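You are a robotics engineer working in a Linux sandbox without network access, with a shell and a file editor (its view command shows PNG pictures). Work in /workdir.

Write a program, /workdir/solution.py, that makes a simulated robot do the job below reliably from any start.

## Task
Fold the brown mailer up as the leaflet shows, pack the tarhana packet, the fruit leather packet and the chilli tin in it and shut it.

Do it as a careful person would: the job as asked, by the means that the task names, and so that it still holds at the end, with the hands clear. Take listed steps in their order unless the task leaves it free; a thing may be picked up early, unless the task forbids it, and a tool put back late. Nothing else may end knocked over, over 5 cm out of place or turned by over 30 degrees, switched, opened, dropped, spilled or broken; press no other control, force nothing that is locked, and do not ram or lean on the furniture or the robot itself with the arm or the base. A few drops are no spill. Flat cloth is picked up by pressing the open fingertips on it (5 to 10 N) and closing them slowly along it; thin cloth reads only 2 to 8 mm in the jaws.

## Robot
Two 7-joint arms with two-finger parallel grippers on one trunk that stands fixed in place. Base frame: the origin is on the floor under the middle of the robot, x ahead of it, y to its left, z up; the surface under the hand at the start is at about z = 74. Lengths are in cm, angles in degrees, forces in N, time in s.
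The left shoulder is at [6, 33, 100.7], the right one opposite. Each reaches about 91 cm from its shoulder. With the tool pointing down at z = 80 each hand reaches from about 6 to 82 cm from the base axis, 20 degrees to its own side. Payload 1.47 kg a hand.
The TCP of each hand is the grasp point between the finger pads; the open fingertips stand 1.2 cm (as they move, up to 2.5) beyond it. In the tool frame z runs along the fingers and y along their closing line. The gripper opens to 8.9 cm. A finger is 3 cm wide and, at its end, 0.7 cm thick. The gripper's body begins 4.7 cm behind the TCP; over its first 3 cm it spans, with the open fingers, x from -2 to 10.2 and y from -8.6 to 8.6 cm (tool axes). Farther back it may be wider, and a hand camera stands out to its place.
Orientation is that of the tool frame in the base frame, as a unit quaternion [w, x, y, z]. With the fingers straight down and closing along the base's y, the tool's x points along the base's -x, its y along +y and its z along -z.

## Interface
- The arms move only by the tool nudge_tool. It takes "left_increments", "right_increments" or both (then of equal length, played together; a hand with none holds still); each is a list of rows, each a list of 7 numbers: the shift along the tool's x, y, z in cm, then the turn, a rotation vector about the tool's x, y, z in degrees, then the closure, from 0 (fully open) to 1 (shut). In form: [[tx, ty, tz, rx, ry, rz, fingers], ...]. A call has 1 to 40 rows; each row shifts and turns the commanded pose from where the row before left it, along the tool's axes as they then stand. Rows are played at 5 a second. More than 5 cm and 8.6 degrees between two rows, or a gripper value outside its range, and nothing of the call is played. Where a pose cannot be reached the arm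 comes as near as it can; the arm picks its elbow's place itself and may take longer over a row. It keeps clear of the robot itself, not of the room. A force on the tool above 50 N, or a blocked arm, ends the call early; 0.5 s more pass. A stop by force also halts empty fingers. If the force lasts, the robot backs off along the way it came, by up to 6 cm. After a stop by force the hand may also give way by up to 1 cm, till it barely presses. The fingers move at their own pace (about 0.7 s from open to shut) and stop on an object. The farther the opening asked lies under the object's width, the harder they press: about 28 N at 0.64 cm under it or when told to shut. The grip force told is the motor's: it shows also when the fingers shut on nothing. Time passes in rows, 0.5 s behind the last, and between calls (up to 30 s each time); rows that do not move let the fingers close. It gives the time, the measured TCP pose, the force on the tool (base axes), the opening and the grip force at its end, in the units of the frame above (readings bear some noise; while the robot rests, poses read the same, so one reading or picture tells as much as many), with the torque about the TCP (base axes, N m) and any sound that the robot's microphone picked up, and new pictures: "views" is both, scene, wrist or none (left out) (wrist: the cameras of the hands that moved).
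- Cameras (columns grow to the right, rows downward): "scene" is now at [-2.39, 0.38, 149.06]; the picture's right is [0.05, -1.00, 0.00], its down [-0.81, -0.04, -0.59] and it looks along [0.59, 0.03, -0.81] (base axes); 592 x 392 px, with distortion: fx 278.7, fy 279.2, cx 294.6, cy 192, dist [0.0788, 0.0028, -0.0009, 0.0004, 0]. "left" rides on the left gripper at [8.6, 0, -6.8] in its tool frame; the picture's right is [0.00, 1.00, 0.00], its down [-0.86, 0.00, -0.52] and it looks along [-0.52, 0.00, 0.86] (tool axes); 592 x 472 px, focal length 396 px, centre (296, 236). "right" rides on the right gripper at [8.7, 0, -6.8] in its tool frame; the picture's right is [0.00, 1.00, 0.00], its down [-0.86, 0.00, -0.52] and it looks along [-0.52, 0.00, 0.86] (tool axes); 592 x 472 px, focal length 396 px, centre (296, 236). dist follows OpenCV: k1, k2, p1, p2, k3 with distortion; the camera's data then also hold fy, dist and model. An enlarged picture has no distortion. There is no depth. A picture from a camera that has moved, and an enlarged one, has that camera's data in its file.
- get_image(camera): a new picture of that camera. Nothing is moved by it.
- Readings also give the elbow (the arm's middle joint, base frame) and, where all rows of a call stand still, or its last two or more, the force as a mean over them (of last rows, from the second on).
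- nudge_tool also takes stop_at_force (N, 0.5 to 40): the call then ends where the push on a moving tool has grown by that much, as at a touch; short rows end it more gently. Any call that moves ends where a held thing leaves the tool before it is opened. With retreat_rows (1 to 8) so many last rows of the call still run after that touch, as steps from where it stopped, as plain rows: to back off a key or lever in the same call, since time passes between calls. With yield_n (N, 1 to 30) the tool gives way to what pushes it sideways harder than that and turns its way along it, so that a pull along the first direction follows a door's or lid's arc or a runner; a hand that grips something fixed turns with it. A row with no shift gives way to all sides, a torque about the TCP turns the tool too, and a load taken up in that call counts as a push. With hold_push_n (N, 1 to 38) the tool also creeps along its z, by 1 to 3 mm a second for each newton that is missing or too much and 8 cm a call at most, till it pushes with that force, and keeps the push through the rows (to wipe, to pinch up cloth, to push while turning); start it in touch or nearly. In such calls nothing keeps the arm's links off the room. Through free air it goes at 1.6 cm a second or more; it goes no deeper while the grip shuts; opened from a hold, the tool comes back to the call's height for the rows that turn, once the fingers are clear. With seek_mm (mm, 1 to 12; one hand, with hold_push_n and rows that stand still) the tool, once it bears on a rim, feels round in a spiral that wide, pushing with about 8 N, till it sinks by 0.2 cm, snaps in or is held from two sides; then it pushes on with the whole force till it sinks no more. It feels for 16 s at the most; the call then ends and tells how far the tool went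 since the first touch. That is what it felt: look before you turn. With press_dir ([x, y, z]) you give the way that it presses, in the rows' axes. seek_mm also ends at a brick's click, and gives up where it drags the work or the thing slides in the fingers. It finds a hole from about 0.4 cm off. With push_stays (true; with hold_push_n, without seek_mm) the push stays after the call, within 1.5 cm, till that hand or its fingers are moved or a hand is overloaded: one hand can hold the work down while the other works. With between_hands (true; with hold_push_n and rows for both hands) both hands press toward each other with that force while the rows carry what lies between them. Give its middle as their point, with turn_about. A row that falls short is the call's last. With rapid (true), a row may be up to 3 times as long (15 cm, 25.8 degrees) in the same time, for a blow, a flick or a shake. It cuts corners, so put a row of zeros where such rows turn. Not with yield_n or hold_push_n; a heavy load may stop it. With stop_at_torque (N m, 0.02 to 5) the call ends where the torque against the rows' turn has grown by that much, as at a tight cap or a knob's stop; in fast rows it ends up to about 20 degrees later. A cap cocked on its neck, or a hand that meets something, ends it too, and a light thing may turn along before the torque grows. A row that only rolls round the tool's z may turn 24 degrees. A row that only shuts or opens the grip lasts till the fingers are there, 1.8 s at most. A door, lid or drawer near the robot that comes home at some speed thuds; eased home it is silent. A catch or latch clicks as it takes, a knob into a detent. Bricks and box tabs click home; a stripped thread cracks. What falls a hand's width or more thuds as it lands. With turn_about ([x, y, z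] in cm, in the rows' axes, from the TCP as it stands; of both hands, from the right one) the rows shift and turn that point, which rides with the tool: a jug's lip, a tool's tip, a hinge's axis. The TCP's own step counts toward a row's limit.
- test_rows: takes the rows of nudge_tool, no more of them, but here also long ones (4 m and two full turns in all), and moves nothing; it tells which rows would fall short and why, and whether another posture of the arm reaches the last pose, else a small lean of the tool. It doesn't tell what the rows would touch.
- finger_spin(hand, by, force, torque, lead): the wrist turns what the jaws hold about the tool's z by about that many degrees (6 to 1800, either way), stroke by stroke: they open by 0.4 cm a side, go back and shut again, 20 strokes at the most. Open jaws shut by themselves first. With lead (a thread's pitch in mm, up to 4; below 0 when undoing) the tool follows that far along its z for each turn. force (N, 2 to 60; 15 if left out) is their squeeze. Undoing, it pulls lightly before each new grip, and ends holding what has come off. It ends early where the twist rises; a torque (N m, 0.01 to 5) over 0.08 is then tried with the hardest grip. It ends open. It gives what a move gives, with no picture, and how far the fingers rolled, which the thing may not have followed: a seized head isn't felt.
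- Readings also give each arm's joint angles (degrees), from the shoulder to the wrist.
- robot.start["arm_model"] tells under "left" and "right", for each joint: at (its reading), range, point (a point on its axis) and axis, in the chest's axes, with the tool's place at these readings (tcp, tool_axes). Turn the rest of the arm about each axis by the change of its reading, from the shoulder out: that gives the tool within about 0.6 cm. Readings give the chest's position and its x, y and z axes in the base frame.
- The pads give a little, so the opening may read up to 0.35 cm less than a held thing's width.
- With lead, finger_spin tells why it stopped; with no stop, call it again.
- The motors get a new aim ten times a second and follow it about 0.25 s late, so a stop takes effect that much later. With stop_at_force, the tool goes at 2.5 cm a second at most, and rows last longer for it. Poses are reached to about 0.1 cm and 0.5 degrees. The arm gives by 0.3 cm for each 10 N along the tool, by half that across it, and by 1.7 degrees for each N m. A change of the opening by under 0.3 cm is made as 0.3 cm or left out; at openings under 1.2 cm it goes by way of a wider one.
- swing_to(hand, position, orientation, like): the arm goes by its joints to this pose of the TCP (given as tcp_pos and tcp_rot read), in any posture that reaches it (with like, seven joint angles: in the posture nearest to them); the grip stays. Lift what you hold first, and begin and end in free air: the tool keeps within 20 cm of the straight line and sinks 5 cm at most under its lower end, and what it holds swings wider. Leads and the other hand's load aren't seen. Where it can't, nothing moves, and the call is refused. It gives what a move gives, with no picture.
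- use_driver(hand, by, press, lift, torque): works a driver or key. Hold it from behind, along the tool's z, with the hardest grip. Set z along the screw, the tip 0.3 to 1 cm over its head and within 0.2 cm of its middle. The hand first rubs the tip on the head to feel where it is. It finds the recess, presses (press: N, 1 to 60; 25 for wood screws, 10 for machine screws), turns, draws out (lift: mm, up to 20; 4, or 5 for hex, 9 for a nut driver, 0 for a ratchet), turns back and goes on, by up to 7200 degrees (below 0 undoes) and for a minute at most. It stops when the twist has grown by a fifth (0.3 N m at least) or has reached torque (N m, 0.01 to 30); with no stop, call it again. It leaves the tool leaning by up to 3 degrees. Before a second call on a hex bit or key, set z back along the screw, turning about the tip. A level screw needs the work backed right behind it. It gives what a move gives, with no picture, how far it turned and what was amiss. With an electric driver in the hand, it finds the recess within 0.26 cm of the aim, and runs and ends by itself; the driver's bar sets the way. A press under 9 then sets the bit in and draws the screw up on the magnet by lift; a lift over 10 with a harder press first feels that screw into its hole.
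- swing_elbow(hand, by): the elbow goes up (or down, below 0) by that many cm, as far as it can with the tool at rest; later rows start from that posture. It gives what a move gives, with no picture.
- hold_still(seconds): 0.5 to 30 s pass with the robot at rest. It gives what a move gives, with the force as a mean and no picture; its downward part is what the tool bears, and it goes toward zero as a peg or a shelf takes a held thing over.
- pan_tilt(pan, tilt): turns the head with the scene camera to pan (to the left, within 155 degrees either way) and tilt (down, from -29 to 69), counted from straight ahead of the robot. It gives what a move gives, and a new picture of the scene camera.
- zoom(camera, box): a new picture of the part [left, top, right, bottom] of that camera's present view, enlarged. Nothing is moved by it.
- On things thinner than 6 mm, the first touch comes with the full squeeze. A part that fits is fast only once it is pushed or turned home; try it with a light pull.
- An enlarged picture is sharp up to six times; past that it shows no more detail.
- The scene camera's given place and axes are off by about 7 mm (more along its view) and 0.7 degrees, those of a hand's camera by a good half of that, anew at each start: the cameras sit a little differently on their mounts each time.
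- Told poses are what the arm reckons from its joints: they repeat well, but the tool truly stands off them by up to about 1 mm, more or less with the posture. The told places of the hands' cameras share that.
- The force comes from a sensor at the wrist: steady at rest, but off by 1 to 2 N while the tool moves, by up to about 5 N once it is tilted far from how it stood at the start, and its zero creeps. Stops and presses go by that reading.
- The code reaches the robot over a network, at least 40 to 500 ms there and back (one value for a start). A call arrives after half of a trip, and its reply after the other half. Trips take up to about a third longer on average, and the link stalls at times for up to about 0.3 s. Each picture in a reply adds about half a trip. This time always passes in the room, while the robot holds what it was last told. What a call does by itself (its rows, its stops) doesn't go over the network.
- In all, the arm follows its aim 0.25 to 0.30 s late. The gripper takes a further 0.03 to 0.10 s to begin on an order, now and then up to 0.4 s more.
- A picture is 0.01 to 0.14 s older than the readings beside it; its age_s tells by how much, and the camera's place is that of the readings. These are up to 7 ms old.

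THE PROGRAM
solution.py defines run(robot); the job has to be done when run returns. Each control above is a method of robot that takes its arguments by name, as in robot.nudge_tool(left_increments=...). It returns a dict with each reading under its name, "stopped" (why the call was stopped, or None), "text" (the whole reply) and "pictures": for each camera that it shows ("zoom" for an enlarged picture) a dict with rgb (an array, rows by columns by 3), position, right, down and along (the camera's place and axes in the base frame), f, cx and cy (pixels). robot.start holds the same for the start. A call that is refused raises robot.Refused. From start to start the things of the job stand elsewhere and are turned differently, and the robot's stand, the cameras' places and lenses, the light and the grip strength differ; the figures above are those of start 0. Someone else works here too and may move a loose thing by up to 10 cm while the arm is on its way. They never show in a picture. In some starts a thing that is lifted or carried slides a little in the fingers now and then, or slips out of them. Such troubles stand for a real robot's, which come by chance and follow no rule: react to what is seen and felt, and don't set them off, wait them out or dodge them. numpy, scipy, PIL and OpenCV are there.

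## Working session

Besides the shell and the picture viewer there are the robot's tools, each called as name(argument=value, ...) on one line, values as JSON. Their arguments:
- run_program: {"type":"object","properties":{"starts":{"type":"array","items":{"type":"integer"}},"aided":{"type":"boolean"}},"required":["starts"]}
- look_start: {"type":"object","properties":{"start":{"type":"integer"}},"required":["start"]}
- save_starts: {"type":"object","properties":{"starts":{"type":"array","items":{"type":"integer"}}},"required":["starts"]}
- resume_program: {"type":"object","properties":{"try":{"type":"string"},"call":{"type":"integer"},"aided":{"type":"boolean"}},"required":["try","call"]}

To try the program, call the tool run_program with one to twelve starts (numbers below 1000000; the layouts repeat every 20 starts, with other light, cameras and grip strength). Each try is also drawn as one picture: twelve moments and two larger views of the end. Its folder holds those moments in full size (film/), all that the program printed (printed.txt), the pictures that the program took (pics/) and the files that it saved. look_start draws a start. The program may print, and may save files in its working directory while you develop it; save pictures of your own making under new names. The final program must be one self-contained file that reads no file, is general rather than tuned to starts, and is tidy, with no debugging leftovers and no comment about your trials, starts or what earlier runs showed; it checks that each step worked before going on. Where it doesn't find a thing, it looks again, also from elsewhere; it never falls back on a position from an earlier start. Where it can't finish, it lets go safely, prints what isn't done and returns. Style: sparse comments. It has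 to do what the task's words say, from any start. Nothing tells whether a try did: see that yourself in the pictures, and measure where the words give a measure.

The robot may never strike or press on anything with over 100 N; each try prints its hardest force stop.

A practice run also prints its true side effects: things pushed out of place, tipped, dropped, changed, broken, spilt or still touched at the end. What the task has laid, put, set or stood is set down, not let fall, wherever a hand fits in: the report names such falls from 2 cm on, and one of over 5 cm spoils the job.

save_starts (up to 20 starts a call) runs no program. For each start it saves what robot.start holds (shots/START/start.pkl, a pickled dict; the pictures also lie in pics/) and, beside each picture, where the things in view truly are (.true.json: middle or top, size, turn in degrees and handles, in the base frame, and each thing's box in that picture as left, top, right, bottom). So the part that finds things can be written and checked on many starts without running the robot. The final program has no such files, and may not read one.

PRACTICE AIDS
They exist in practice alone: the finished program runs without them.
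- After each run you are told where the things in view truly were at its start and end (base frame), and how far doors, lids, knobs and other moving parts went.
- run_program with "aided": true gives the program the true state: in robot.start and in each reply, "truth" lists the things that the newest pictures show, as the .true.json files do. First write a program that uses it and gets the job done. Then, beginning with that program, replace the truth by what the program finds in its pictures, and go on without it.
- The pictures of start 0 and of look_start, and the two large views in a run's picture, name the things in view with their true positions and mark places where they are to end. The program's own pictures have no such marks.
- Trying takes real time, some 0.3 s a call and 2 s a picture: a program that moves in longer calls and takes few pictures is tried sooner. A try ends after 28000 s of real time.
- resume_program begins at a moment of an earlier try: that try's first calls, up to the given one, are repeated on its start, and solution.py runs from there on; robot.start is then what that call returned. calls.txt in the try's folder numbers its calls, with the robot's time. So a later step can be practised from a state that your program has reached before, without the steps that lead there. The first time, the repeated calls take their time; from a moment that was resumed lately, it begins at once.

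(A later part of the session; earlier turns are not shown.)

```bash
cd /workdir && sed -n 520,1040p solution.py
```

```text
        """Joint angles, with the elbow up and clear of their limits, that reach this pose; else None."""
        low, high = np.array(self.robot.start['arm_model'][hand]['range'], float).T
        high[3] -= 6
        best = None
        for twist in (0, 60, -60):
            for roll in rolls:
                q = vec(30, 10, 0, 115, twist, 60, roll)
                for _ in range(40):
                    t, S, points, axes = self.chain(hand, q)
                    error = np.r_[(p - t) / 20, cv2.Rodrigues(R @ S.T)[0].ravel()]
                    if abs(error).max() < 2e-3:
                        cost = 3 * (q[6] / 175) ** 4 + (q[4] / 120) ** 2 + (q[5] < 0) + 2 * (q[5] < -40)
                        best = (cost, q) if best is None or cost < best[0] else best
                        break
                    J = np.vstack([np.cross(axes, t - points).T / 20, axes.T])
                    J[:, 2] = 0
                    d = J.T @ np.linalg.solve(J @ J.T + 1e-3 * np.eye(6), error)
                    q = np.clip(q + np.degrees(d) * min(1, .5 / (abs(d).max() + 1e-9)), low + 2, high - 2)
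            if best and best[0] < .7:
                break

    def swing(self, hand, p, R, angles=None):
        angles = self.posture(hand, p, R) if angles is None else angles
        x, y, z, w = map(float, Rotation.from_matrix(R).as_quat())
        like = {} if angles is None else {'like': angles.tolist()}
        reply = self.note(self.robot.swing_to(hand=hand, position=p.tolist(), orientation=[w, x, y, z], **like))
        self.sync()
        if reply['stopped']:
            raise Stuck('the %s hand stopped: %s' % (hand, reply['stopped']))

    def rise(self, hand, height):
        p = self.aim[hand][0]
        if p[2] < TABLE + height - .5:
            self.move(hand, (vec(p[0], p[1], TABLE + height), None, None), step=4.5)

    def ready(self, hand, point, via):
        """Takes up the posture for a way point at `via`, well above the work, and goes there."""
        p, R, gap = point
        here = self.aim[hand][0]
        self.move(hand, (.6 * vec(here[0], here[1], max(here[2], via[2] - 6)) + .4 * via, None, gap),
                  (via, None, gap), step=4.5)
        goal = self.posture(hand, p, R)
        if goal is None:
            raise Stuck('the %s hand cannot reach the work' % hand)
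        self.swing(hand, via, R, self.posture(hand, via, R, [goal[6]]))
        self.move(hand, point, step=4.5)

    def travel(self, hand, p, R, gap=None):
        """A straight move that rolls the hand the way round that its last joint allows."""
        goal = self.posture(hand, p, R)
        if goal is None:
            raise Stuck('the %s hand cannot reach the work' % hand)
        p0, R0 = self.aim[hand]
        wanted = (goal[6] - self.joints(hand)[6]) * SIDE[hand]
        roll = wanted + wrap(bearing(R0.T @ R[:, 0]) - wanted)
        rest = np.radians(turn_between(R0 @ rot(UP, roll), R))
        self.move(hand, *[(p0 + (p - p0) * f, R0 @ rot(UP, roll * f) @ cv2.Rodrigues(rest * f)[0], gap)
                          for f in np.arange(1, 7) / 6], step=4.5, turn=8.4)

    def touch(self, hand, point, force=2.5, above=1., below=.6):
        """Comes down on a way point until something is felt; tells whether it was."""
        p, R, gap = point
        self.move(hand, (p + UP * above, R, gap))
        return bool(self.move(hand, (p - UP * below, R, gap), step=.3, stop_at_force=force))


def finger_points(gap):
    """Points on both fingers, from the middle of their tips, in tool axes."""
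    points = []
    for h in np.r_[0, .09, np.arange(.3, 6.5, .1)]:
        x, y = np.interp(h, [0, .09, .3], [1.25, 1.46, 1.55]), np.interp(h, [0, .9, 6.5], [.45, 1.3, 4.4])
        section = [(a, b) for a in np.linspace(-x, x, 9) for b in (0, y)]
        section += [(a, b) for a in (-x, x) for b in np.linspace(0, y, 5)[1:-1]]
        points += [(a, s * (gap / 2 + b), -h) for a, b in section for s in (-1, 1)]
    return np.array(points)


def bear(name, angles, R, out, along=0., gap=0., key=(0, 0, 0), clear=0., finger=0, length=None):
    """Where the tips' middle goes for the fingers to touch a panel's outer face, with the tool point `key`
    lying `out` from the hinge and `along` it. `finger` (+1, -1) counts only that one."""
    hinge, e, side, normal = panel(name, angles)
    points = finger_points(gap)
    points = (points[points[:, 1] * finger >= 0] - key) @ R.T
    over = (out + points @ e < (length or PANELS[name][3])) & (abs(along + points @ side) < PANELS[name][4])
    depth = (points[over] @ normal).max() + CARD / 2 + clear
    return hinge + out * e + along * side - depth * normal - R @ key


class Bench:
    """What is known of the table, the mailer and the items, and the ways to look again."""

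    def __init__(self, robot):
        self.robot, self.arms = robot, Arms(robot)
        self.mounts = {camera: np.zeros(6) for camera in ('scene', 'left', 'right')}
        self.pose, self.angles, self.items = None, dict.fromkeys(PANELS, 0.), {}
        self.scene = self.edge = self.room = self.load = self.fallen = None
        self.failures = 0

    def at(self, *point):
        M, c = placed(self.pose)
        return c + M @ vec(*point)

    def way(self, *by):
        return rot(UP, self.pose[2]) @ vec(*by)

    def tip(self, point, R, gap=0., key=(0, 0, 0)):
        """Way point for the tips' middle (plus `key`, in tool axes), given in the mailer's frame."""
        S = rot(UP, self.pose[2]) @ R
        return self.at(*point) - S @ (UP * tip_depth(gap) + key), S, gap

    def post(self, hand):
        return vec(np.clip(self.pose[0] - 3, 40, 52), self.pose[1] - 24 * SIDE[hand], TABLE + 26)

    def ready(self, hand, point):
        self.arms.ready(hand, point, self.post(hand))

    def retire(self, *hands):
        for hand in hands:
            here, post = self.arms.aim[hand][0], self.post(hand)
            self.arms.move(hand, (.6 * vec(*here[:2], max(here[2], post[2] - 6)) + .4 * post, None, None),
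                           (post, None, None), step=4.5)

    def hold(self, hand, point, depth):
        """Presses the work down. A later swing or force stop of either hand takes the push away."""
        if not self.arms.touch(hand, point):
            raise Stuck('found nothing to hold down')
        self.arms.shift(hand, -depth * UP, 2)

    def let_go(self):
        """Puts back what is carried, loosens the fingers and draws both hands back the way they point."""
        arms = self.arms
        arms.sync()
        if self.load:
            self.put_back(*self.load)
        for hand in sorted(SIDE, key=lambda hand: -arms.opening(hand)):
            p, R = arms.aim[hand]
            if p[2] < TABLE + 21:
                gap = min(arms.opening(hand) + 2, WIDE) if arms.opening(hand) > .15 else 0
                arms.move(hand, (p - .3 * R[:, 2], R, gap), *wait(3))
                arms.move(hand, (p - 8 * R[:, 2] + UP, R, gap), step=.5, stop_at_force=15)
            arms.rise(hand, 24)
        if self.pose is not None:
            self.retire(*SIDE)

    def stand_aside(self):
        for hand, s in SIDE.items():
            self.arms.rise(hand, 26)
            self.arms.swing(hand, vec(28, -52 * s, TABLE + 28), lean(0, X, X))

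    def view(self, camera):
        view = View(self.robot.get_image(camera=camera)['pictures'][camera], camera, self.mounts)
        if camera == 'scene':
            self.scene = view
        return view

    def close_up(self, points):
        pixels = self.scene.pixel(points)
        middle, (height, width) = (pixels.min(0) + pixels.max(0)) / 2, self.scene.size
        half = vec(width, height) / 2 * np.clip(((np.ptp(pixels, axis=0) + 16) / (width, height)).max(), .17, 1)
        middle = np.clip(middle, half, vec(width, height) - half)
        box = [int(c) for c in (*(middle - half), *(middle + half))]
        return View(self.robot.zoom(camera='scene', box=box)['pictures']['zoom'], 'scene', self.mounts)

    def glances(self):
        """Views of the whole table: first as the head stands, then with it turned, then from the hands."""
        yield self.view('scene')
        self.stand_aside()
        for pan in (0, 25, -25, 0):
            self.robot.pan_tilt(pan=pan, tilt=52)
            yield self.view('scene')
        for hand, s in SIDE.items():
            for y in (45, 20):
                self.arms.swing(hand, vec(45, -y * s, TABLE + 32), lean(10, X, -X + .5 * s * Y))
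                yield self.view(hand)
            self.stand_aside()

    def side_view(self, hand):
        s = SIDE[hand]
        self.ready(hand, self.tip((20 * s, 2, 22), lean(20, -s * X, Y), WIDE))
        self.arms.rest(.5)
        return self.view(hand)

    def locate(self, *options, free=(), side=None):
        """Finds the mailer, tells which of the options (sets of fold angles) it shows and measures the free ones."""
        options = [{**self.angles, **option} for option in options or [{}]]
        beside = [self.side_view(side)] if side else []
        pose, angles, glances = self.pose, options[0], self.glances()
        while True:
            if pose is not None:
                view = self.close_up(np.vstack([face for option in options for face in Mailer(option).faces(pose)]))
                angles = judge([view] + beside, pose, options)
                state, share = fit(Mailer(angles, free), [*pose, *(angles[name] for name in free)], [view],
                                   [2, 2, 5] + [15] * len(free), (2.5, 1.2, .6, .35))
                if share > .6:
                    break
            view = next(glances, None)
            if view is None:
                raise Stuck('cannot find the mailer')
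            pose = search(view, Mailer(angles), vec(55, 0, 0) if pose is None else pose, range(-180, 180, 5))
            pose = search(view, Mailer(angles), pose, range(-4, 5, 2))
        self.pose = state[:3]
        self.angles = {**judge([view] + beside, self.pose, options), **dict(zip(free, state[3:]))}

    def confirm(self):
        """Makes sure that no bare table shows where the mailer should be."""
        view = self.view('scene')
        inside = cv2.erode(view.cover(Mailer(self.angles).faces(self.pose)), np.ones((5, 5))) > 0
        if view.table[inside].mean() > .025:
            raise Stuck('the mailer is no longer where it was')

    def calibrate(self):
        """Fits the flat blank in the head's view and in two of each hand, which tells how the cameras sit."""
        body, middle = Mailer(), self.at(0, 5.5, 0)
        views = [self.close_up(np.vstack(body.faces(self.pose)))]
        for hand, s in SIDE.items():
            for camera, off in ((-X + .3 * s * Y, vec(-12, -5 * s, 0)), (-s * Y, vec(-2, -15 * s, 0))):
                p = middle + off - shoulder(hand)
                p = shoulder(hand) + p * min(1, 62 / np.linalg.norm(p)) + 24 * UP
                self.arms.swing(hand, p, lean(0, X, camera))
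                self.arms.rest(.5)
                views.append(self.view(hand))
            self.arms.swing(hand, vec(28, -52 * s, TABLE + 28), lean(0, X, X))
        pose, share = fit(body, self.pose, views, [5, 5, 10], (4, 2, 1, .5, .3), calibrate=True)
        if share > .5:
            self.pose = pose
        return share > .5

    def on_table(self):
        return (MAP[..., 0] > self.edge) & (MAP[..., 0] < self.edge + 60) & (abs(MAP[..., 1]) < 70)

    def seek(self, item):
        for view in self.glances():
            state = find_item(view, item, (55, 0), self.on_table())
            if state is not None:
                self.items[item] = state
                return
        raise Stuck('cannot find the ' + item.name)

    def survey(self):
        self.stand_aside()
        self.robot.pan_tilt(pan=0, tilt=52)
        for _ in range(3):
            self.locate()
            if self.calibrate():
                break
        else:
            raise Stuck('the cameras do not agree on the blank')
        view = self.view('scene')
        top = view.plan(view.table) > .5
        self.edge = MAP[np.argmax(top[:, abs(MAP[0, :, 1]) < 50].mean(1) > .3), 0, 0] + 1
        for item in ITEMS:
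            self.seek(item)
        loose = view.cover(Mailer().faces(self.pose) + [f for item in ITEMS for f in item.faces(self.items[item])])
        free = (top | (view.plan(cv2.dilate(loose, np.ones((7, 7)))) > .5) | (MAP[..., 0] < self.edge + 2))
        free = cv2.morphologyEx(free.astype(np.uint8), cv2.MORPH_CLOSE, np.ones((7, 7)))
        self.room = cv2.distanceTransform(free, cv2.DIST_L2, 5) * CELL

    # Picking up and setting down

    def grasps(self, item, hand, leans):
        """Tool axes that take the item across its width, the most upright and easiest first."""
        x, y, yaw = self.items[item]
        reach = vec(x, y, TABLE) - shoulder(hand)
        if item.round:
            yaw = bearing(reach)
        options = []
        for turn in (0, 180):
            upright = lean(0, X, rot(UP, yaw + turn) @ X)
            for pitch, tilt in leans:
                R = upright @ rot(Y, pitch) @ rot(X, tilt)
                if R[:, 2] @ reach > -1e-6:
                    options.append((pitch + 2.5 * abs(tilt) + abs(wrap(yaw + turn - bearing(reach))) / 200, R))
        return [R for _, R in sorted(options, key=lambda option: option[0])]

    def pick(self, item, tips, leans=((0, 0),)):
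        """Takes the item with the fingertips `tips` above the table, looking again on the way; gives the hand."""
        arms, margin = self.arms, 2.4
        for _ in range(8):
            state = self.items[item]
            hand = 'left' if state[1] > 0 else 'right'
            for R in self.grasps(item, hand, leans):
                lowest = tips + 1.3 * abs(R[2, 0]) + item.width / 2 * abs(R[2, 1])
                p = vec(*state[:2], TABLE + lowest) - R[:, 2] * tip_depth(item.width)
                hover = p - 9 * R[:, 2]
                if all(arms.posture(hand, q, R) is not None for q in (p + R[:, 2], hover)):
                    break
            else:
                return None
            if np.linalg.norm(arms.aim[hand][0] - hover) > 14 or R[:, 0] @ arms.aim[hand][1][:, 0] < .5:
                arms.rise(hand, 22)
                via = hover + 12 * UP - 8 * unit(hover - shoulder(hand))
                arms.swing(hand, via, R, arms.posture(hand, via, R, [arms.posture(hand, p, R)[6]]))
            arms.move(hand, (hover, R, WIDE), *wait(1), step=4.5)
            near = np.linalg.norm(MAP[..., :2] - state[:2], axis=2) < 18
            seen = find_item(self.view(hand), item, state, near)
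            if seen is None:
                self.seek(item)
                continue
            self.items[item] = seen
            turn = 0 if item.round else wrap(seen[2] - state[2], 180)
            if np.linalg.norm(seen[:2] - state[:2]) > 1.5 or abs(turn) > 12:
                continue
            T = rot(UP, turn)
            p, R = vec(*seen[:2], 0) + T @ (p - vec(*state[:2], 0)), T @ R
            size, margin = self.grasp(hand, item, p, R, margin), 3.6 - margin
            if size == item.width:
                return hand
            if size:
                self.tip_over()
            arms.move(hand, *grip(item.width + 1.2, 3), (hover, None, None))
        raise Stuck('cannot get hold of the ' + item.name)

    def grasp(self, hand, item, p, R, margin):
        """Shuts on the item's width, or on its height if it stands on edge; gives that size, else None."""
        arms = self.arms
        arms.move(hand, (p - 4.5 * R[:, 2], R, item.width + margin))
        if not arms.move(hand, (p, R, None), step=.5, stop_at_force=5):
            for size in (item.width, item.height):
                if not self.holds(hand):
                    arms.move(hand, *grip(size + .5, 1), *grip(size - (.5 if item.round else .25), 3))
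                if self.holds(hand) and abs(arms.opening(hand) - size) < .5:
                    self.load = hand, item, p, R
                    return size

    def tip_over(self):
        """Lets go of an item that stands on edge and pushes it over with the pad of one finger."""
        hand, item, *_ = self.load
        (p, R), self.load = self.arms.aim[hand], None
        way = unit(R[:, 1] * (1, 1, 0)) * (1 if R[0, 1] > 0 else -1)
        top = vec(*p[:2], TABLE + item.width - 1 + tip_depth(WIDE))
        self.arms.move(hand, *grip(WIDE), (top, R, None), (top + 6.5 * way, R, None), *wait(2),
                       (top + 6.5 * way + 5 * UP, R, None), step=1)

    def holds(self, hand):
        return self.arms.read[hand + '_gripper_force'] > 2

    def check_load(self):
        hand, item, *_ = self.load
        if not self.holds(hand):
            self.fallen = item
            raise Stuck('the %s slipped out of the fingers' % item.name)

    def set_down(self, p, margin):
        """Lowers the held item until it stands, the TCP near p, and lets go."""
        hand, item, *_ = self.load
        self.arms.move(hand, (p - .4 * UP, None, None), step=.4, stop_at_force=3)
        self.arms.move(hand, *grip(item.width + margin, 3))
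        self.load = self.fallen = None

    def put_back(self, hand, item, p, R):
        if self.holds(hand):
            self.arms.rise(hand, p[2] - TABLE + 7.2)
            self.arms.travel(hand, p + 7.2 * UP, R)
            self.set_down(p, 2.4)
        self.load = None


LEANS = [(pitch, tilt) for pitch in (0, 12, 24, 36, 48) for tilt in (0, 6, -6, 12, -12)]

# A stroke turns the blank about one pressing finger while the other hand pushes an edge. Places are u + iv.
PUSHES = [(18.3 * s + 5.85j * t, -1j * t) for s in (-1, 1) for t in (-1, 1)]
PUSHES += [push for s in (-1, 1) for push in ((20.95 * s, -s), (12.85 * s + 19.2j, -s),
                                              (3.5 * s + 28.45j, -1j), (6 * s - 11.62j, 1j))]
PIVOTS = [u + 1j * v for u in (-6, 0, 6) for v in (-8, -3, 3, 9, 15, 21)] + [-13, 13, -18, 18]
STROKES = np.array([(pivot, edge - 1.55 * way, way) for pivot in PIVOTS for edge, way in PUSHES
                    if abs(edge - pivot) > 14 and abs(((edge - pivot) / way).imag) > 11])
LEVERS = ((STROKES[:, 0] - STROKES[:, 1]) / STROKES[:, 2]).imag
CORNERS = np.array(whole([(3, -11.6), (8, -11.6), (13, -11), (14.8, -9), (21, -5.7), (21, 0), (21, 5.7), (14.8, 10),
                          (13, 17), (13, 21.5), (7.5, 27.7), (2.5, 28.5)])) @ (1, 1j)


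class Layout(Bench):
    """Clears the items to the sides and lays the blank square, its front wall over the table's edge."""

    def parking(self, item, slack=0.):
        """Cells of the map where the item is out of the way and within easy reach."""
        s = -np.sign(self.items[item][1])
        x, y = MAP[..., 0], MAP[..., 1]
        good = (self.room > 7 - slack) & (x > self.edge + 8 - slack) & (-s * y > 38 - slack)
        good &= np.hypot(x - 6, y + 33 * s) < 64
        if not self.angles['front']:
            good &= np.linalg.norm(MAP - self.at(0, 5.5, 0), axis=2) > 32 - slack
        for other, state in self.items.items():
            if other is not item:
                good &= np.hypot(x - state[0], y - state[1]) > 13 - slack
        return good

    def park(self, item):
        arms, hand = self.arms, self.pick(item, .7, LEANS)
        if hand is None:
            raise Stuck('cannot reach the ' + item.name)
        state, (p, R) = self.items[item], arms.aim[hand]
        cost = np.hypot(MAP[..., 0] - self.edge - 12, abs(MAP[..., 1]) - 41)
        cost += 100 * sum(~self.parking(item, slack) for slack in (0, 2, 4))
        here, there = vec(*state[:2], TABLE), MAP[np.unravel_index(cost.argmin(), cost.shape)]
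        turn = bearing(there - shoulder(hand)) - bearing(here - shoulder(hand))
        goal, S = there + rot(UP, turn) @ (p - here), rot(UP, turn) @ R
        arms.move(hand, (p + 4.5 * UP, R, None), (goal + 4.5 * UP, S, None))
        self.check_load()
        arms.move(hand, (goal + 2 * UP, S, None))
        self.set_down(goal, 2.4)
        self.items[item] = vec(*there[:2], state[2] + turn)
        arms.move(hand, (goal - 9 * S[:, 2], S, None), *grip(WIDE, 1))

    def clear_table(self):
        self.locate()
        for item in sorted(ITEMS, key=lambda item: -abs(self.items[item][1])):
            self.seek(item)
            if not self.parking(item, 2)[cell(self.items[item])]:
                self.park(item)

    def pullable(self, poses, margin=0):
        x, y, askew = poses[..., 0], abs(poses[..., 1]), abs(wrap(poses[..., 2] + 90))
        return ((askew < 8 - 2 * margin) & (x > self.edge + 7 + .3 * askew + margin) & (y < 14 - margin)
                & (np.hypot(x + 3, y + 15) < 70 - margin))

    def strokes_from(self, pose, room, least):
        """The poses that one stroke can lead to, each with its row of STROKES and its angle."""
        def world(points):
            return complex(*pose[:2]) + np.exp(1j * np.radians(pose[2])) * points

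        def clearance(points):
            return room[cell(np.stack([points.real, points.imag], -1))]

        pivot, finger = world(STROKES[:, :1]), world(STROKES[:, 1:2])
        angles = np.sign(LEVERS)[:, None] * np.arange(0, 110, 3)
        spin = np.exp(1j * np.radians(angles))
        at, middle, centre = (pivot + spin * (p - pivot) for p in (finger, world(5.5j), world(0)))
        s = np.sign((pivot - finger).imag)
        good = (pivot.real > self.edge + 3) & (abs(pivot - 6 - 33j * s) < 77) & (middle.real > self.edge + 8)
        good &= (at.real > self.edge + 4) & (abs(at - 6 + 33j * s) < 68) & ((pivot - at).imag * s > 6)
        good = np.logical_and.accumulate(good & (clearance(at) > 5), 1)
        rows, columns = np.nonzero(good)
        good[good] = clearance(pivot[rows] + spin[rows, columns, None] * (world(CORNERS) - pivot[rows])).min(1) > least
        good = np.logical_and.accumulate(good, 1) & (abs(angles) > 5)
        poses = np.c_[centre[good].real, centre[good].imag, wrap(pose[2] + angles[good])]
        return poses, np.nonzero(good)[0], angles[good]

    def plan_stroke(self):
        """First of the fewest strokes that bring the blank where it can be drawn to the edge (a beam search)."""
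        room = self.room.copy()
        for state in self.items.values():
            room = np.minimum(room, np.linalg.norm(MAP[..., :2] - state[:2], axis=2) - 5)
        least = min(1.5, min(room[cell(self.at(c.real, c.imag, 0))] for c in CORNERS) - .6)
        beam = [(self.pose, None, 0)]
        for _ in range(6):
            found = []
            for pose, first, effort in beam:
                poses, rows, angles = self.strokes_from(pose, room, least)
                firsts = np.c_[rows, angles] if first is None else np.tile(first, (len(rows), 1))
                found.append(np.c_[poses, firsts, effort + 100 / abs(LEVERS[rows])])
            found = np.vstack(found)
            if not len(found):
                return None
            middle = found[:, 0] + 1j * found[:, 1] + 5.5j * np.exp(1j * np.radians(found[:, 2]))
            done = self.pullable(found, 2)
            cost = abs(wrap(found[:, 2] + 90)) + 1.5 * abs(middle - self.edge - 18) + found[:, 5] - 1000 * done
            found = found[np.argsort(cost)]
            if done.any():
                pivot, finger, normal = STROKES[int(found[0, 3])]
                return (self.at(pivot.real, pivot.imag, 0), self.at(finger.real, finger.imag, 0),
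                        self.way(normal.real, normal.imag, 0), found[0, 4])
            kept = np.sort(np.unique(np.rint(found[:, :3] / (3, 3, 12)), axis=0, return_index=True)[1])[:120]
            beam = [(row[:3], row[3:5], row[5]) for row in found[kept]]

    def stroke(self, pivot, finger, normal, angle):
        hand = 'right' if finger[1] < pivot[1] else 'left'
        arms, holder, s, angle = self.arms, OTHER[hand], SIDE[hand], 1.04 * angle + np.sign(angle)
        slant = unit(unit(pivot - shoulder(holder)) - .6 * s * Y)
        press = lean(30, slant, slant)
        pin = pivot - press @ vec(-1.35, 0, tip_depth(0)), press, 0.
        halfway = rot(UP, angle / 2)
        R = lean(0, X, normal * np.sign(halfway @ normal @ vec(1, -.5 * s, 0)))
        start = finger - 1.2 * normal + UP * tip_depth(0)
        self.ready(holder, (pin[0] + 5 * UP, press, 0.))
        self.ready(hand, (start + 5 * UP, R, 0.))
        self.confirm()
        arms.touch(hand, (start, R, 0.))
        self.hold(holder, (pin[0] + CARD * UP, press, 0.), .3)
        end = finger + UP * (tip_depth(0) + .02)
        arms.move(hand, *[(pivot + rot(UP, a) @ (end - pivot), rot(UP, a) @ R, 0.)
                          for a in np.linspace(0, angle, int(abs(angle) / 4) + 2)], step=1.2)
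        arms.shift(hand, .5 * UP - rot(UP, angle) @ normal)
        arms.play({h: [(arms.aim[h][0] + 8 * UP, None, None)] for h in SIDE})
        self.pose = np.r_[(pivot + rot(UP, angle) @ (self.at(0, 0, 0) - pivot))[:2], wrap(self.pose[2] + angle)]
        self.retire(hand, holder)

    def pull(self):
        """Draws the blank to the table's edge by the back edges of its two side flaps."""
        arms, R = self.arms, lean(0, Y, Y)
        for hand, s in SIDE.items():
            self.ready(hand, self.tip((18.3 * s, 8.8, 5), R))
        self.confirm()
        for hand, s in SIDE.items():
            arms.touch(hand, self.tip((18.3 * s, 8.8, 0), R))
        start, goal, ways = self.pose, vec(self.edge + 7.3, self.pose[1], -90), {hand: [] for hand in SIDE}
        for f in np.linspace(0, 1, 12):
            self.pose = start + f * (goal - start)
            for hand, s in SIDE.items():
                ways[hand].append(self.tip((18.3 * s, 7.35, .02), R))
        arms.play(ways, step=.8)
        arms.play({hand: [self.tip((18.3 * s, 8, w), R) for w in (.5, 10)] for hand, s in SIDE.items()})
        self.retire(*SIDE)

    def square_up(self):
        for _ in range(10):
            self.locate()
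            x, y, yaw = self.pose - (self.edge, 0, -90)
            if 5.5 < x < 8.5 and abs(wrap(yaw)) < 4 and abs(y) < 15:
                return
            if self.pullable(self.pose):
                self.pull()
                continue
            stroke = self.plan_stroke()
            if stroke is None:
                break
            self.stroke(*stroke)
        raise Stuck('cannot lay the blank square at the edge of the table')
```

```bash
cd /workdir && sed -n 1040,1320p solution.py
```

```text
DOWN = lean(0, Y, -Y)


class Folder(Layout):
    """Folds the walls. A crease springs back by about two fifths, so each is bent well past square."""

    def middle(self):
        return vec(np.clip(self.edge + 8.5, 44, max(56, self.edge + 7.5)), 0, -90)

    def pinch_front(self, hand, angle=89, along=6., slant=.18):
        """Takes the front wall as a handle, at `angle`, and draws the mailer to the middle; gives the grip's pose."""
        s = SIDE[hand]
        hinge, out, _, _ = panel('front', {'front': angle})
        p, R = hinge + 3 * out + along * s * X, orient(-out - slant * s * X, s * X)
        early = panel('front', {'front': self.angles['front']})[1] - out
        self.ready(hand, self.tip(p + 6 * out + 5 * early, R, 4))
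        self.confirm()
        self.arms.move(hand, self.tip(p + .5 * out + 4 * early, R, 4), step=2)
        self.arms.move(hand, self.tip(p, R), *wait(4))
        self.check_pinch(hand)
        self.pose = self.middle()
        self.arms.move(hand, self.tip(p + .1 * UP, R), self.tip(p, R), step=1.5, turn=2)
        return p, R

    def check_pinch(self, hand):
        if self.arms.opening(hand) < .15:
            raise Stuck('the card is not between the fingers')

    def unpinch(self, hand, p, R):
        self.arms.move(hand, self.tip(p + .6 * UP, R, 3), *wait(3), self.tip(p + vec(0, -.5, 7), R, 3))

    def raise_front(self):
        """Ramps the overhanging front wall up on the side of a finger."""
        self.locate({'front': 0}, {'front': 81})
        if self.angles['front']:
            return
        self.square_up()
        hand = 'right' if self.pose[1] > 0 else 'left'
        holder, s, arms = OTHER[hand], SIDE[hand], self.arms
        press, R = lean(40, s * X, -s * X), lean(35, Y, Y)

        def under(angle):
            return bear('front', {'front': angle}, R, 4.2, 3.5 * s, key=(1.55, 0, 0))

        start = under(0) - .9 * R[:, 0]
        self.ready(holder, self.tip((-8 * s, 6, 14), press, WIDE))
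        self.ready(hand, self.tip(start - 10 * R[:, 2], R))
        self.confirm()
        self.hold(holder, self.tip((0, 6.5, 1.1), press, WIDE), 1.1)
        arms.move(hand, self.tip(start, R), step=1)
        arms.move(hand, *[self.tip(under(a), R) for a in range(-5, 146, 5)], step=.6)
        arms.rest(8)
        arms.move(hand, *[self.tip(under(a), R) for a in range(140, 59, -10)], self.tip((6 * s, -12, 10), R), step=2)
        arms.move(holder, self.tip((-2 * s, 6.5, 4), press, WIDE))
        self.retire(hand, holder)
        self.locate({'front': 81}, {'front': 0})
        if not self.angles['front']:
            raise Stuck('the front wall still lies flat')

    def raise_back(self):
        """Lifts the blank by its front wall to get a finger under a wing, and swings the lid up by it."""
        arms, gap = self.arms, 5.
        low, flat, press = lean(48, -X, Y), lean(75, -X, Y), lean(35, X, -X)
        finger = np.sign(low[0, 1])
        key = vec(0, finger * gap / 2, 0)

        def under(angle):
            R = rot(X, min(.75 * (angle - 12), 72)) @ flat
            return self.tip(bear('right wing', {'back': angle}, R, 2.1, .9, gap, key, finger=finger), R, gap)

        self.measure_back()
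        start = self.angles['back']
        if start < 55:
            p, R = self.pinch_front('left', 82, 4.2, 0)
            if start < 20:
                self.ready('right', self.tip((22, 18.5, 6), low, gap, key))
                arms.move('left', self.tip(p + max(0, 8.5 - .8 * start) * UP, R), step=2)
                arms.move('right', self.tip((16, 18.5, .6), low, gap, key), self.tip((11, 18.5, .6), low, gap, key),
                          self.tip((10.3, 18.3, 3), flat, gap, key), step=1.5)
                self.check_pinch('left')
                arms.move('left', self.tip(p, R), step=2)
            else:
                q, S, _ = under(start - 7)
                self.ready('right', (q + self.way(9, 0, 2), S, gap))
                arms.move('right', (q + self.way(4, 0, 0), S, gap), (q, S, gap), step=1.5)
            self.unpinch('left', p, R)
            arms.move('left', self.tip((-2, -.5, 9), press), self.tip((-2, -.5, 3), press))
            arms.move('left', self.tip((-2, -.5, .1), press), step=.4)
            arms.move('right', *map(under, np.arange(max(20, start), 101, 5)), *wait(4),
                      *map(under, range(95, 54, -5)), step=1.2)
            arms.move('left', self.tip((-4, -.5, 8), press), self.tip((-13.5, -1.5, 8), press))
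            self.hold('left', self.tip((-13.5, -1.5, 1.1), press), 1.1)
            arms.move('right', *map(under, range(55, 136, 5)), *wait(10), *map(under, range(130, 64, -5)), step=1.2)
            arms.shift('right', self.way(7, 0, 0))
            arms.move('left', self.tip((-14, -1.5, 4), press))
            self.retire(*SIDE)
            self.angles['back'] = 72
            self.measure_back()
        if self.angles['back'] < 55:
            raise Stuck('the back wall did not come up')

    def measure_back(self):
        self.locate({}, *({'back': angle} for angle in range(0, 106, 5)), free=['back'])

    def set_back(self):
        """The side walls roll over the ears only if the back wall rests at least square."""
        self.measure_back()
        for top in (164, 166, 169, 172):
            if self.angles['back'] < 91:
                self.overbend_back(top)
        if self.angles['back'] < 87:
            raise Stuck('the back wall does not stay up')

    def overbend_back(self, top):
        """Tips the lid forward from behind, then bears on the back wall itself."""
        arms, press, key = self.arms, lean(35, X, -X), vec(-1.4, 0, 0)

        def behind(angle, out, along=-2.5, clear=0):
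            R = lean(np.interp(angle, [70, 110], [20, 0]), Y, Y)
            hinge, e, _, normal = panel('back', {'back': angle})
            points = (finger_points(0) - key) @ R.T
            depth = (points[out + points @ e < 22.2] @ normal).max() + CARD / 2 + clear
            return self.tip(hinge + out * e + along * X - depth * normal, R, 0, key)

        first = self.angles['back'] - 6
        p, R, _ = behind(first, 20.3, 2, 1)
        self.ready('right', (p + self.way(16, 0, 1), R, 0))
        self.ready('left', self.tip((-15, -1.5, 8), press))
        self.confirm()
        self.hold('left', self.tip((-13.5, -1.5, 1.1), press), 1.1)
        arms.move('right', (p, R, 0), *[behind(a, 20.3, 2) for a in np.linspace(first, 125, 11)],
                  behind(125, 12), behind(128, 4.6), *[behind(a, 4.6) for a in (132, 136, 140)], step=1.8)
        arms.move('right', *[behind(a, 4.6) for a in np.linspace(140, top, 12)], step=.3)
        arms.rest(10)
        arms.move('right', *[behind(a, 4.6) for a in np.linspace(top, 128, 9)], behind(125, 12),
                  *[behind(a, 20.3, 2) for a in range(125, 74, -5)], step=2)
        arms.shift('right', 6 * UP)
        arms.move('left', self.tip((-14, -1.5, 4), press))
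        self.retire(*SIDE)
        self.angles.update({'back': 94, 'left back ear': -35, 'right back ear': -35})
        self.measure_back()

    def fold_ears(self, hand, top=152):
        arms, s, holder = self.arms, SIDE[hand], OTHER[hand]
        front, back, R = hand + ' front ear', hand + ' back ear', lean(55, -s * X, -Y)
        self.locate(free=['back'])
        held = self.pinch_front(holder)
        ears = [(ear, f) for ear, f in ((front, 1), (back, -1)) if self.angles[ear] < 70]
        for ear, f in ears:
            def outside(angle, clear=0.):
                out = np.interp(angle, [60, 100, 125, 150], [4.3, 3.2, 3.2, 4])
                key = (1.3 * f * np.clip((90 - angle) / 20, -1, 1), 0, 0)
                return bear(ear, {**self.angles, 'front': 89, ear: angle}, R, out, .8 * f, key=key, clear=clear)

            first = self.angles[ear] - 5
            start = outside(first, 1.)
            if ear == ears[0][0]:
                self.ready(hand, self.tip(start + vec(7 * s, 0, 5), R))
            arms.move(hand, self.tip(start + vec(5 * s, 0, 2), R), self.tip(start, R), step=2.5)
            arms.move(hand, *[self.tip(outside(a), R) for a in (*np.arange(first, top, 10), top)], *wait(2), step=1)
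            arms.rest(4)
            arms.move(hand, *[self.tip(outside(a), R) for a in np.arange(top, 69, -10)], step=1.5)
            arms.shift(hand, self.way(7 * s, 0, 2))
        self.unpinch(holder, *held)
        self.retire(hand, holder)
        self.locate(*({front: a, back: b} for a in (88, 0) for b in (88, -35, 0)), side=hand)
        if min(self.angles[front], self.angles[back]) < 70:
            raise Stuck('an ear on the %s still stands out' % hand)

    def side_angles(self, hand, outer, top, inner):
        return {hand + ' outer': outer, hand + ' top': top, hand + ' inner': inner}

    def crease_side(self, hand, p, held):
        """Lifts the box a little to get a finger under the side flap, stands that up and starts its roll."""
        arms, s, gap, along = self.arms, SIDE[hand], 4.5, -2.3
        R = lean(45, -s * X, -Y)
        finger = np.sign(s * R[0, 1])
        key = vec(0, finger * gap / 2, 0)

        def under(*angles):
            return self.tip(bear(hand + ' inner', self.side_angles(hand, *angles), R, 3.8, along, gap, key,
                                 finger=finger), R, gap)

        self.ready(hand, self.tip((25 * s, along, 8), R, gap, key))
        arms.move(OTHER[hand], self.tip(p + 3.5 * UP, held), step=2)
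        arms.move(hand, *[self.tip((u * s, along, .5), R, gap, key) for u in (24, 19.3)], step=1.5)
        self.check_pinch(OTHER[hand])
        arms.move(OTHER[hand], self.tip(p, held), step=1.5)
        arms.move(hand, *[under(a, 0, 0) for a in range(15, 91, 5)], *wait(4),
                  *[under(90, .6 * a, .4 * a) for a in range(10, 111, 10)], *wait(5), step=1)
        arms.move(hand, *[under(90, .6 * a, .4 * a) for a in range(100, 49, -10)],
                  *[under(a, 30, 15) for a in range(85, 39, -5)], step=1.5)
        arms.shift(hand, self.way(4 * s, 0, 4))
        self.angles.update(self.side_angles(hand, 49, 46, 2))

    def roll_in(self, hand, along):
        """Straddles the wall and squeezes its inner half down against it."""
        arms, s, inner = self.arms, SIDE[hand], hand + ' inner'

        def axes(slant):
            return rot(UP, -.8 * s * slant) @ lean(slant, -s * X, -Y)

        finger = -np.sign(s * axes(12)[0, 1])

        def against(name, angles, out, gap):
            return self.tip(bear(name, self.side_angles(hand, *angles), axes(12), out, along, gap,
                                 (0, finger * gap / 2, 0), finger=finger), axes(12), gap)

        def astride(total):
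            top = min(total - 10, 98)
            hinge, out, side, normal = panel(inner, self.side_angles(hand, 90, top, total - top))
            p = hinge + np.interp(total, [105, 150], [3.9, 4.9]) * out - CARD / 2 * normal + along * side
            slant = np.interp(total, [100, 140], [12, 0])
            gap = (9.47 + np.interp(total, [95, 120], [1, .1]) - s * p[0]) / np.cos(np.radians(slant))
            return self.tip(p, axes(slant), gap, (0, finger * gap / 2, 0))

        def home(gap):
            return self.tip((s * (9.47 - max(gap, 1) / 2), along, 1), axes(0), gap)

        now = vec(*(self.angles[name] for name in self.side_angles(hand, 0, 0, 0)))
        path = [now - (12, 0, 0), *np.linspace(now - (5, 0, 0), (89, *now[1:]), 8)]
        if now[2] < 20:
            path = [against(inner, a, 3.9, 6.2) for a in (*path, *np.linspace(path[-1], (89, 52, 45), 6))]
        else:
            path = [against(hand + ' outer', a, 4.7, 8.5) for a in path]
        p, R, gap = path[0]
        self.ready(hand, (p + self.way(s, 0, 7), R, gap))
        arms.move(hand, path[0], step=2)
        arms.move(hand, *path, *wait(2), step=1)
        if arms.move(hand, *map(astride, (100, 110, 120, 130, 140, 150, 157)), *wait(2), step=.4, stop_at_force=25):
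            raise Stuck('the %s wall is in the way of the fingers' % hand)
        arms.move(hand, *map(home, (2.2, 2.2, 1.7, 1.7, 1.3, 1.3, .95, .95, .6)), *wait(3), step=.4)
        # The tabs scrape over the floor; easing the grip lets the inner half ride up on them.
        for _ in range(6):
            if arms.opening(hand) > 1.05:
                arms.rest(3)
                arms.move(hand, *grip(arms.opening(hand) + .4, 3), *grip(.6, 4))
        jammed = arms.opening(hand) > 1.05
        arms.move(hand, self.tip((8.98 * s, along, 1.5), axes(0), 3), *wait(3),
                  self.tip((8.98 * s, along, 8), axes(0), 3))
        if jammed:
            raise Stuck('the %s wall has jammed' % hand)

    def seat(self, hand, along):
        """Presses on the rolled wall, so that its tabs click into the slots."""
        u = 8.98 * SIDE[hand]
        self.arms.move(hand, self.tip((u, along, 8), DOWN), *wait(2), self.tip((u, along, 6.4), DOWN))
        self.arms.move(hand, self.tip((u, along, 4.5), DOWN), step=.2, stop_at_force=18)
        self.arms.move(hand, self.tip((u, along, 9), DOWN))

    def fold_side(self, hand):
        stages = [self.side_angles(hand, *angles) for angles in (
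            (90, 90, 90), (48, 55, 46), (48, 55, 62), (49, 46, 2), (49, 65, 4), (49, 0, 0), (0, 0, 0))]
        self.locate({}, *stages, side=hand if self.failures else None)
        held, clicks = self.pinch_front(OTHER[hand]), self.arms.clicks
        if self.angles[hand + ' top'] < 20:
            self.crease_side(hand, *held)
        if self.angles[hand + ' outer'] < 80:
            self.roll_in(hand, (-.8, 1.5, -2)[self.failures % 3])
        else:
            self.ready(hand, self.tip((8.98 * SIDE[hand], 0, 9), DOWN))
        for along in (-1.5, 3, -3.2):
            if self.arms.clicks - clicks < 2:
                self.seat(hand, along)
        self.unpinch(OTHER[hand], *held)
        self.retire(*SIDE)
        self.locate(*stages)
        if self.angles[hand + ' outer'] < 80 or (self.arms.clicks == clicks and not self.failures):
            raise Stuck('the tabs of the %s wall did not click in' % hand)
        self.angles.update(front=90, back=91)


# fingertips' height on the item, where it is set down (u, v, w), where it is to end (u); all keep clear of the wings
PACKING = {TIN: (1.3, (2, -2.6, CARD), 4.5), TARHANA: (1.5, (-2.3, .8, CARD), -2.3),
           LEATHER: (.6, (-2.3, .8, CARD + TARHANA.height), -2.3)}
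ELBOW_ROOM, TRIES = 28, 8
# lid's angle, flap's angle and the hand's pitch, as the flap is squeezed in behind the front wall
TUCK = ((50, 30, -15), (50, 45, -9), (50, 55, -4), (50, 65, 2), (51, 75, 8), (52, 86, 13), (53, 97, 17),
        (54, 108, 20), (56, 113, 20), (60, 115, 20), (64, 114, 20), (67, 113, 20), (70, 111, 20), (73, 106, 20))
```

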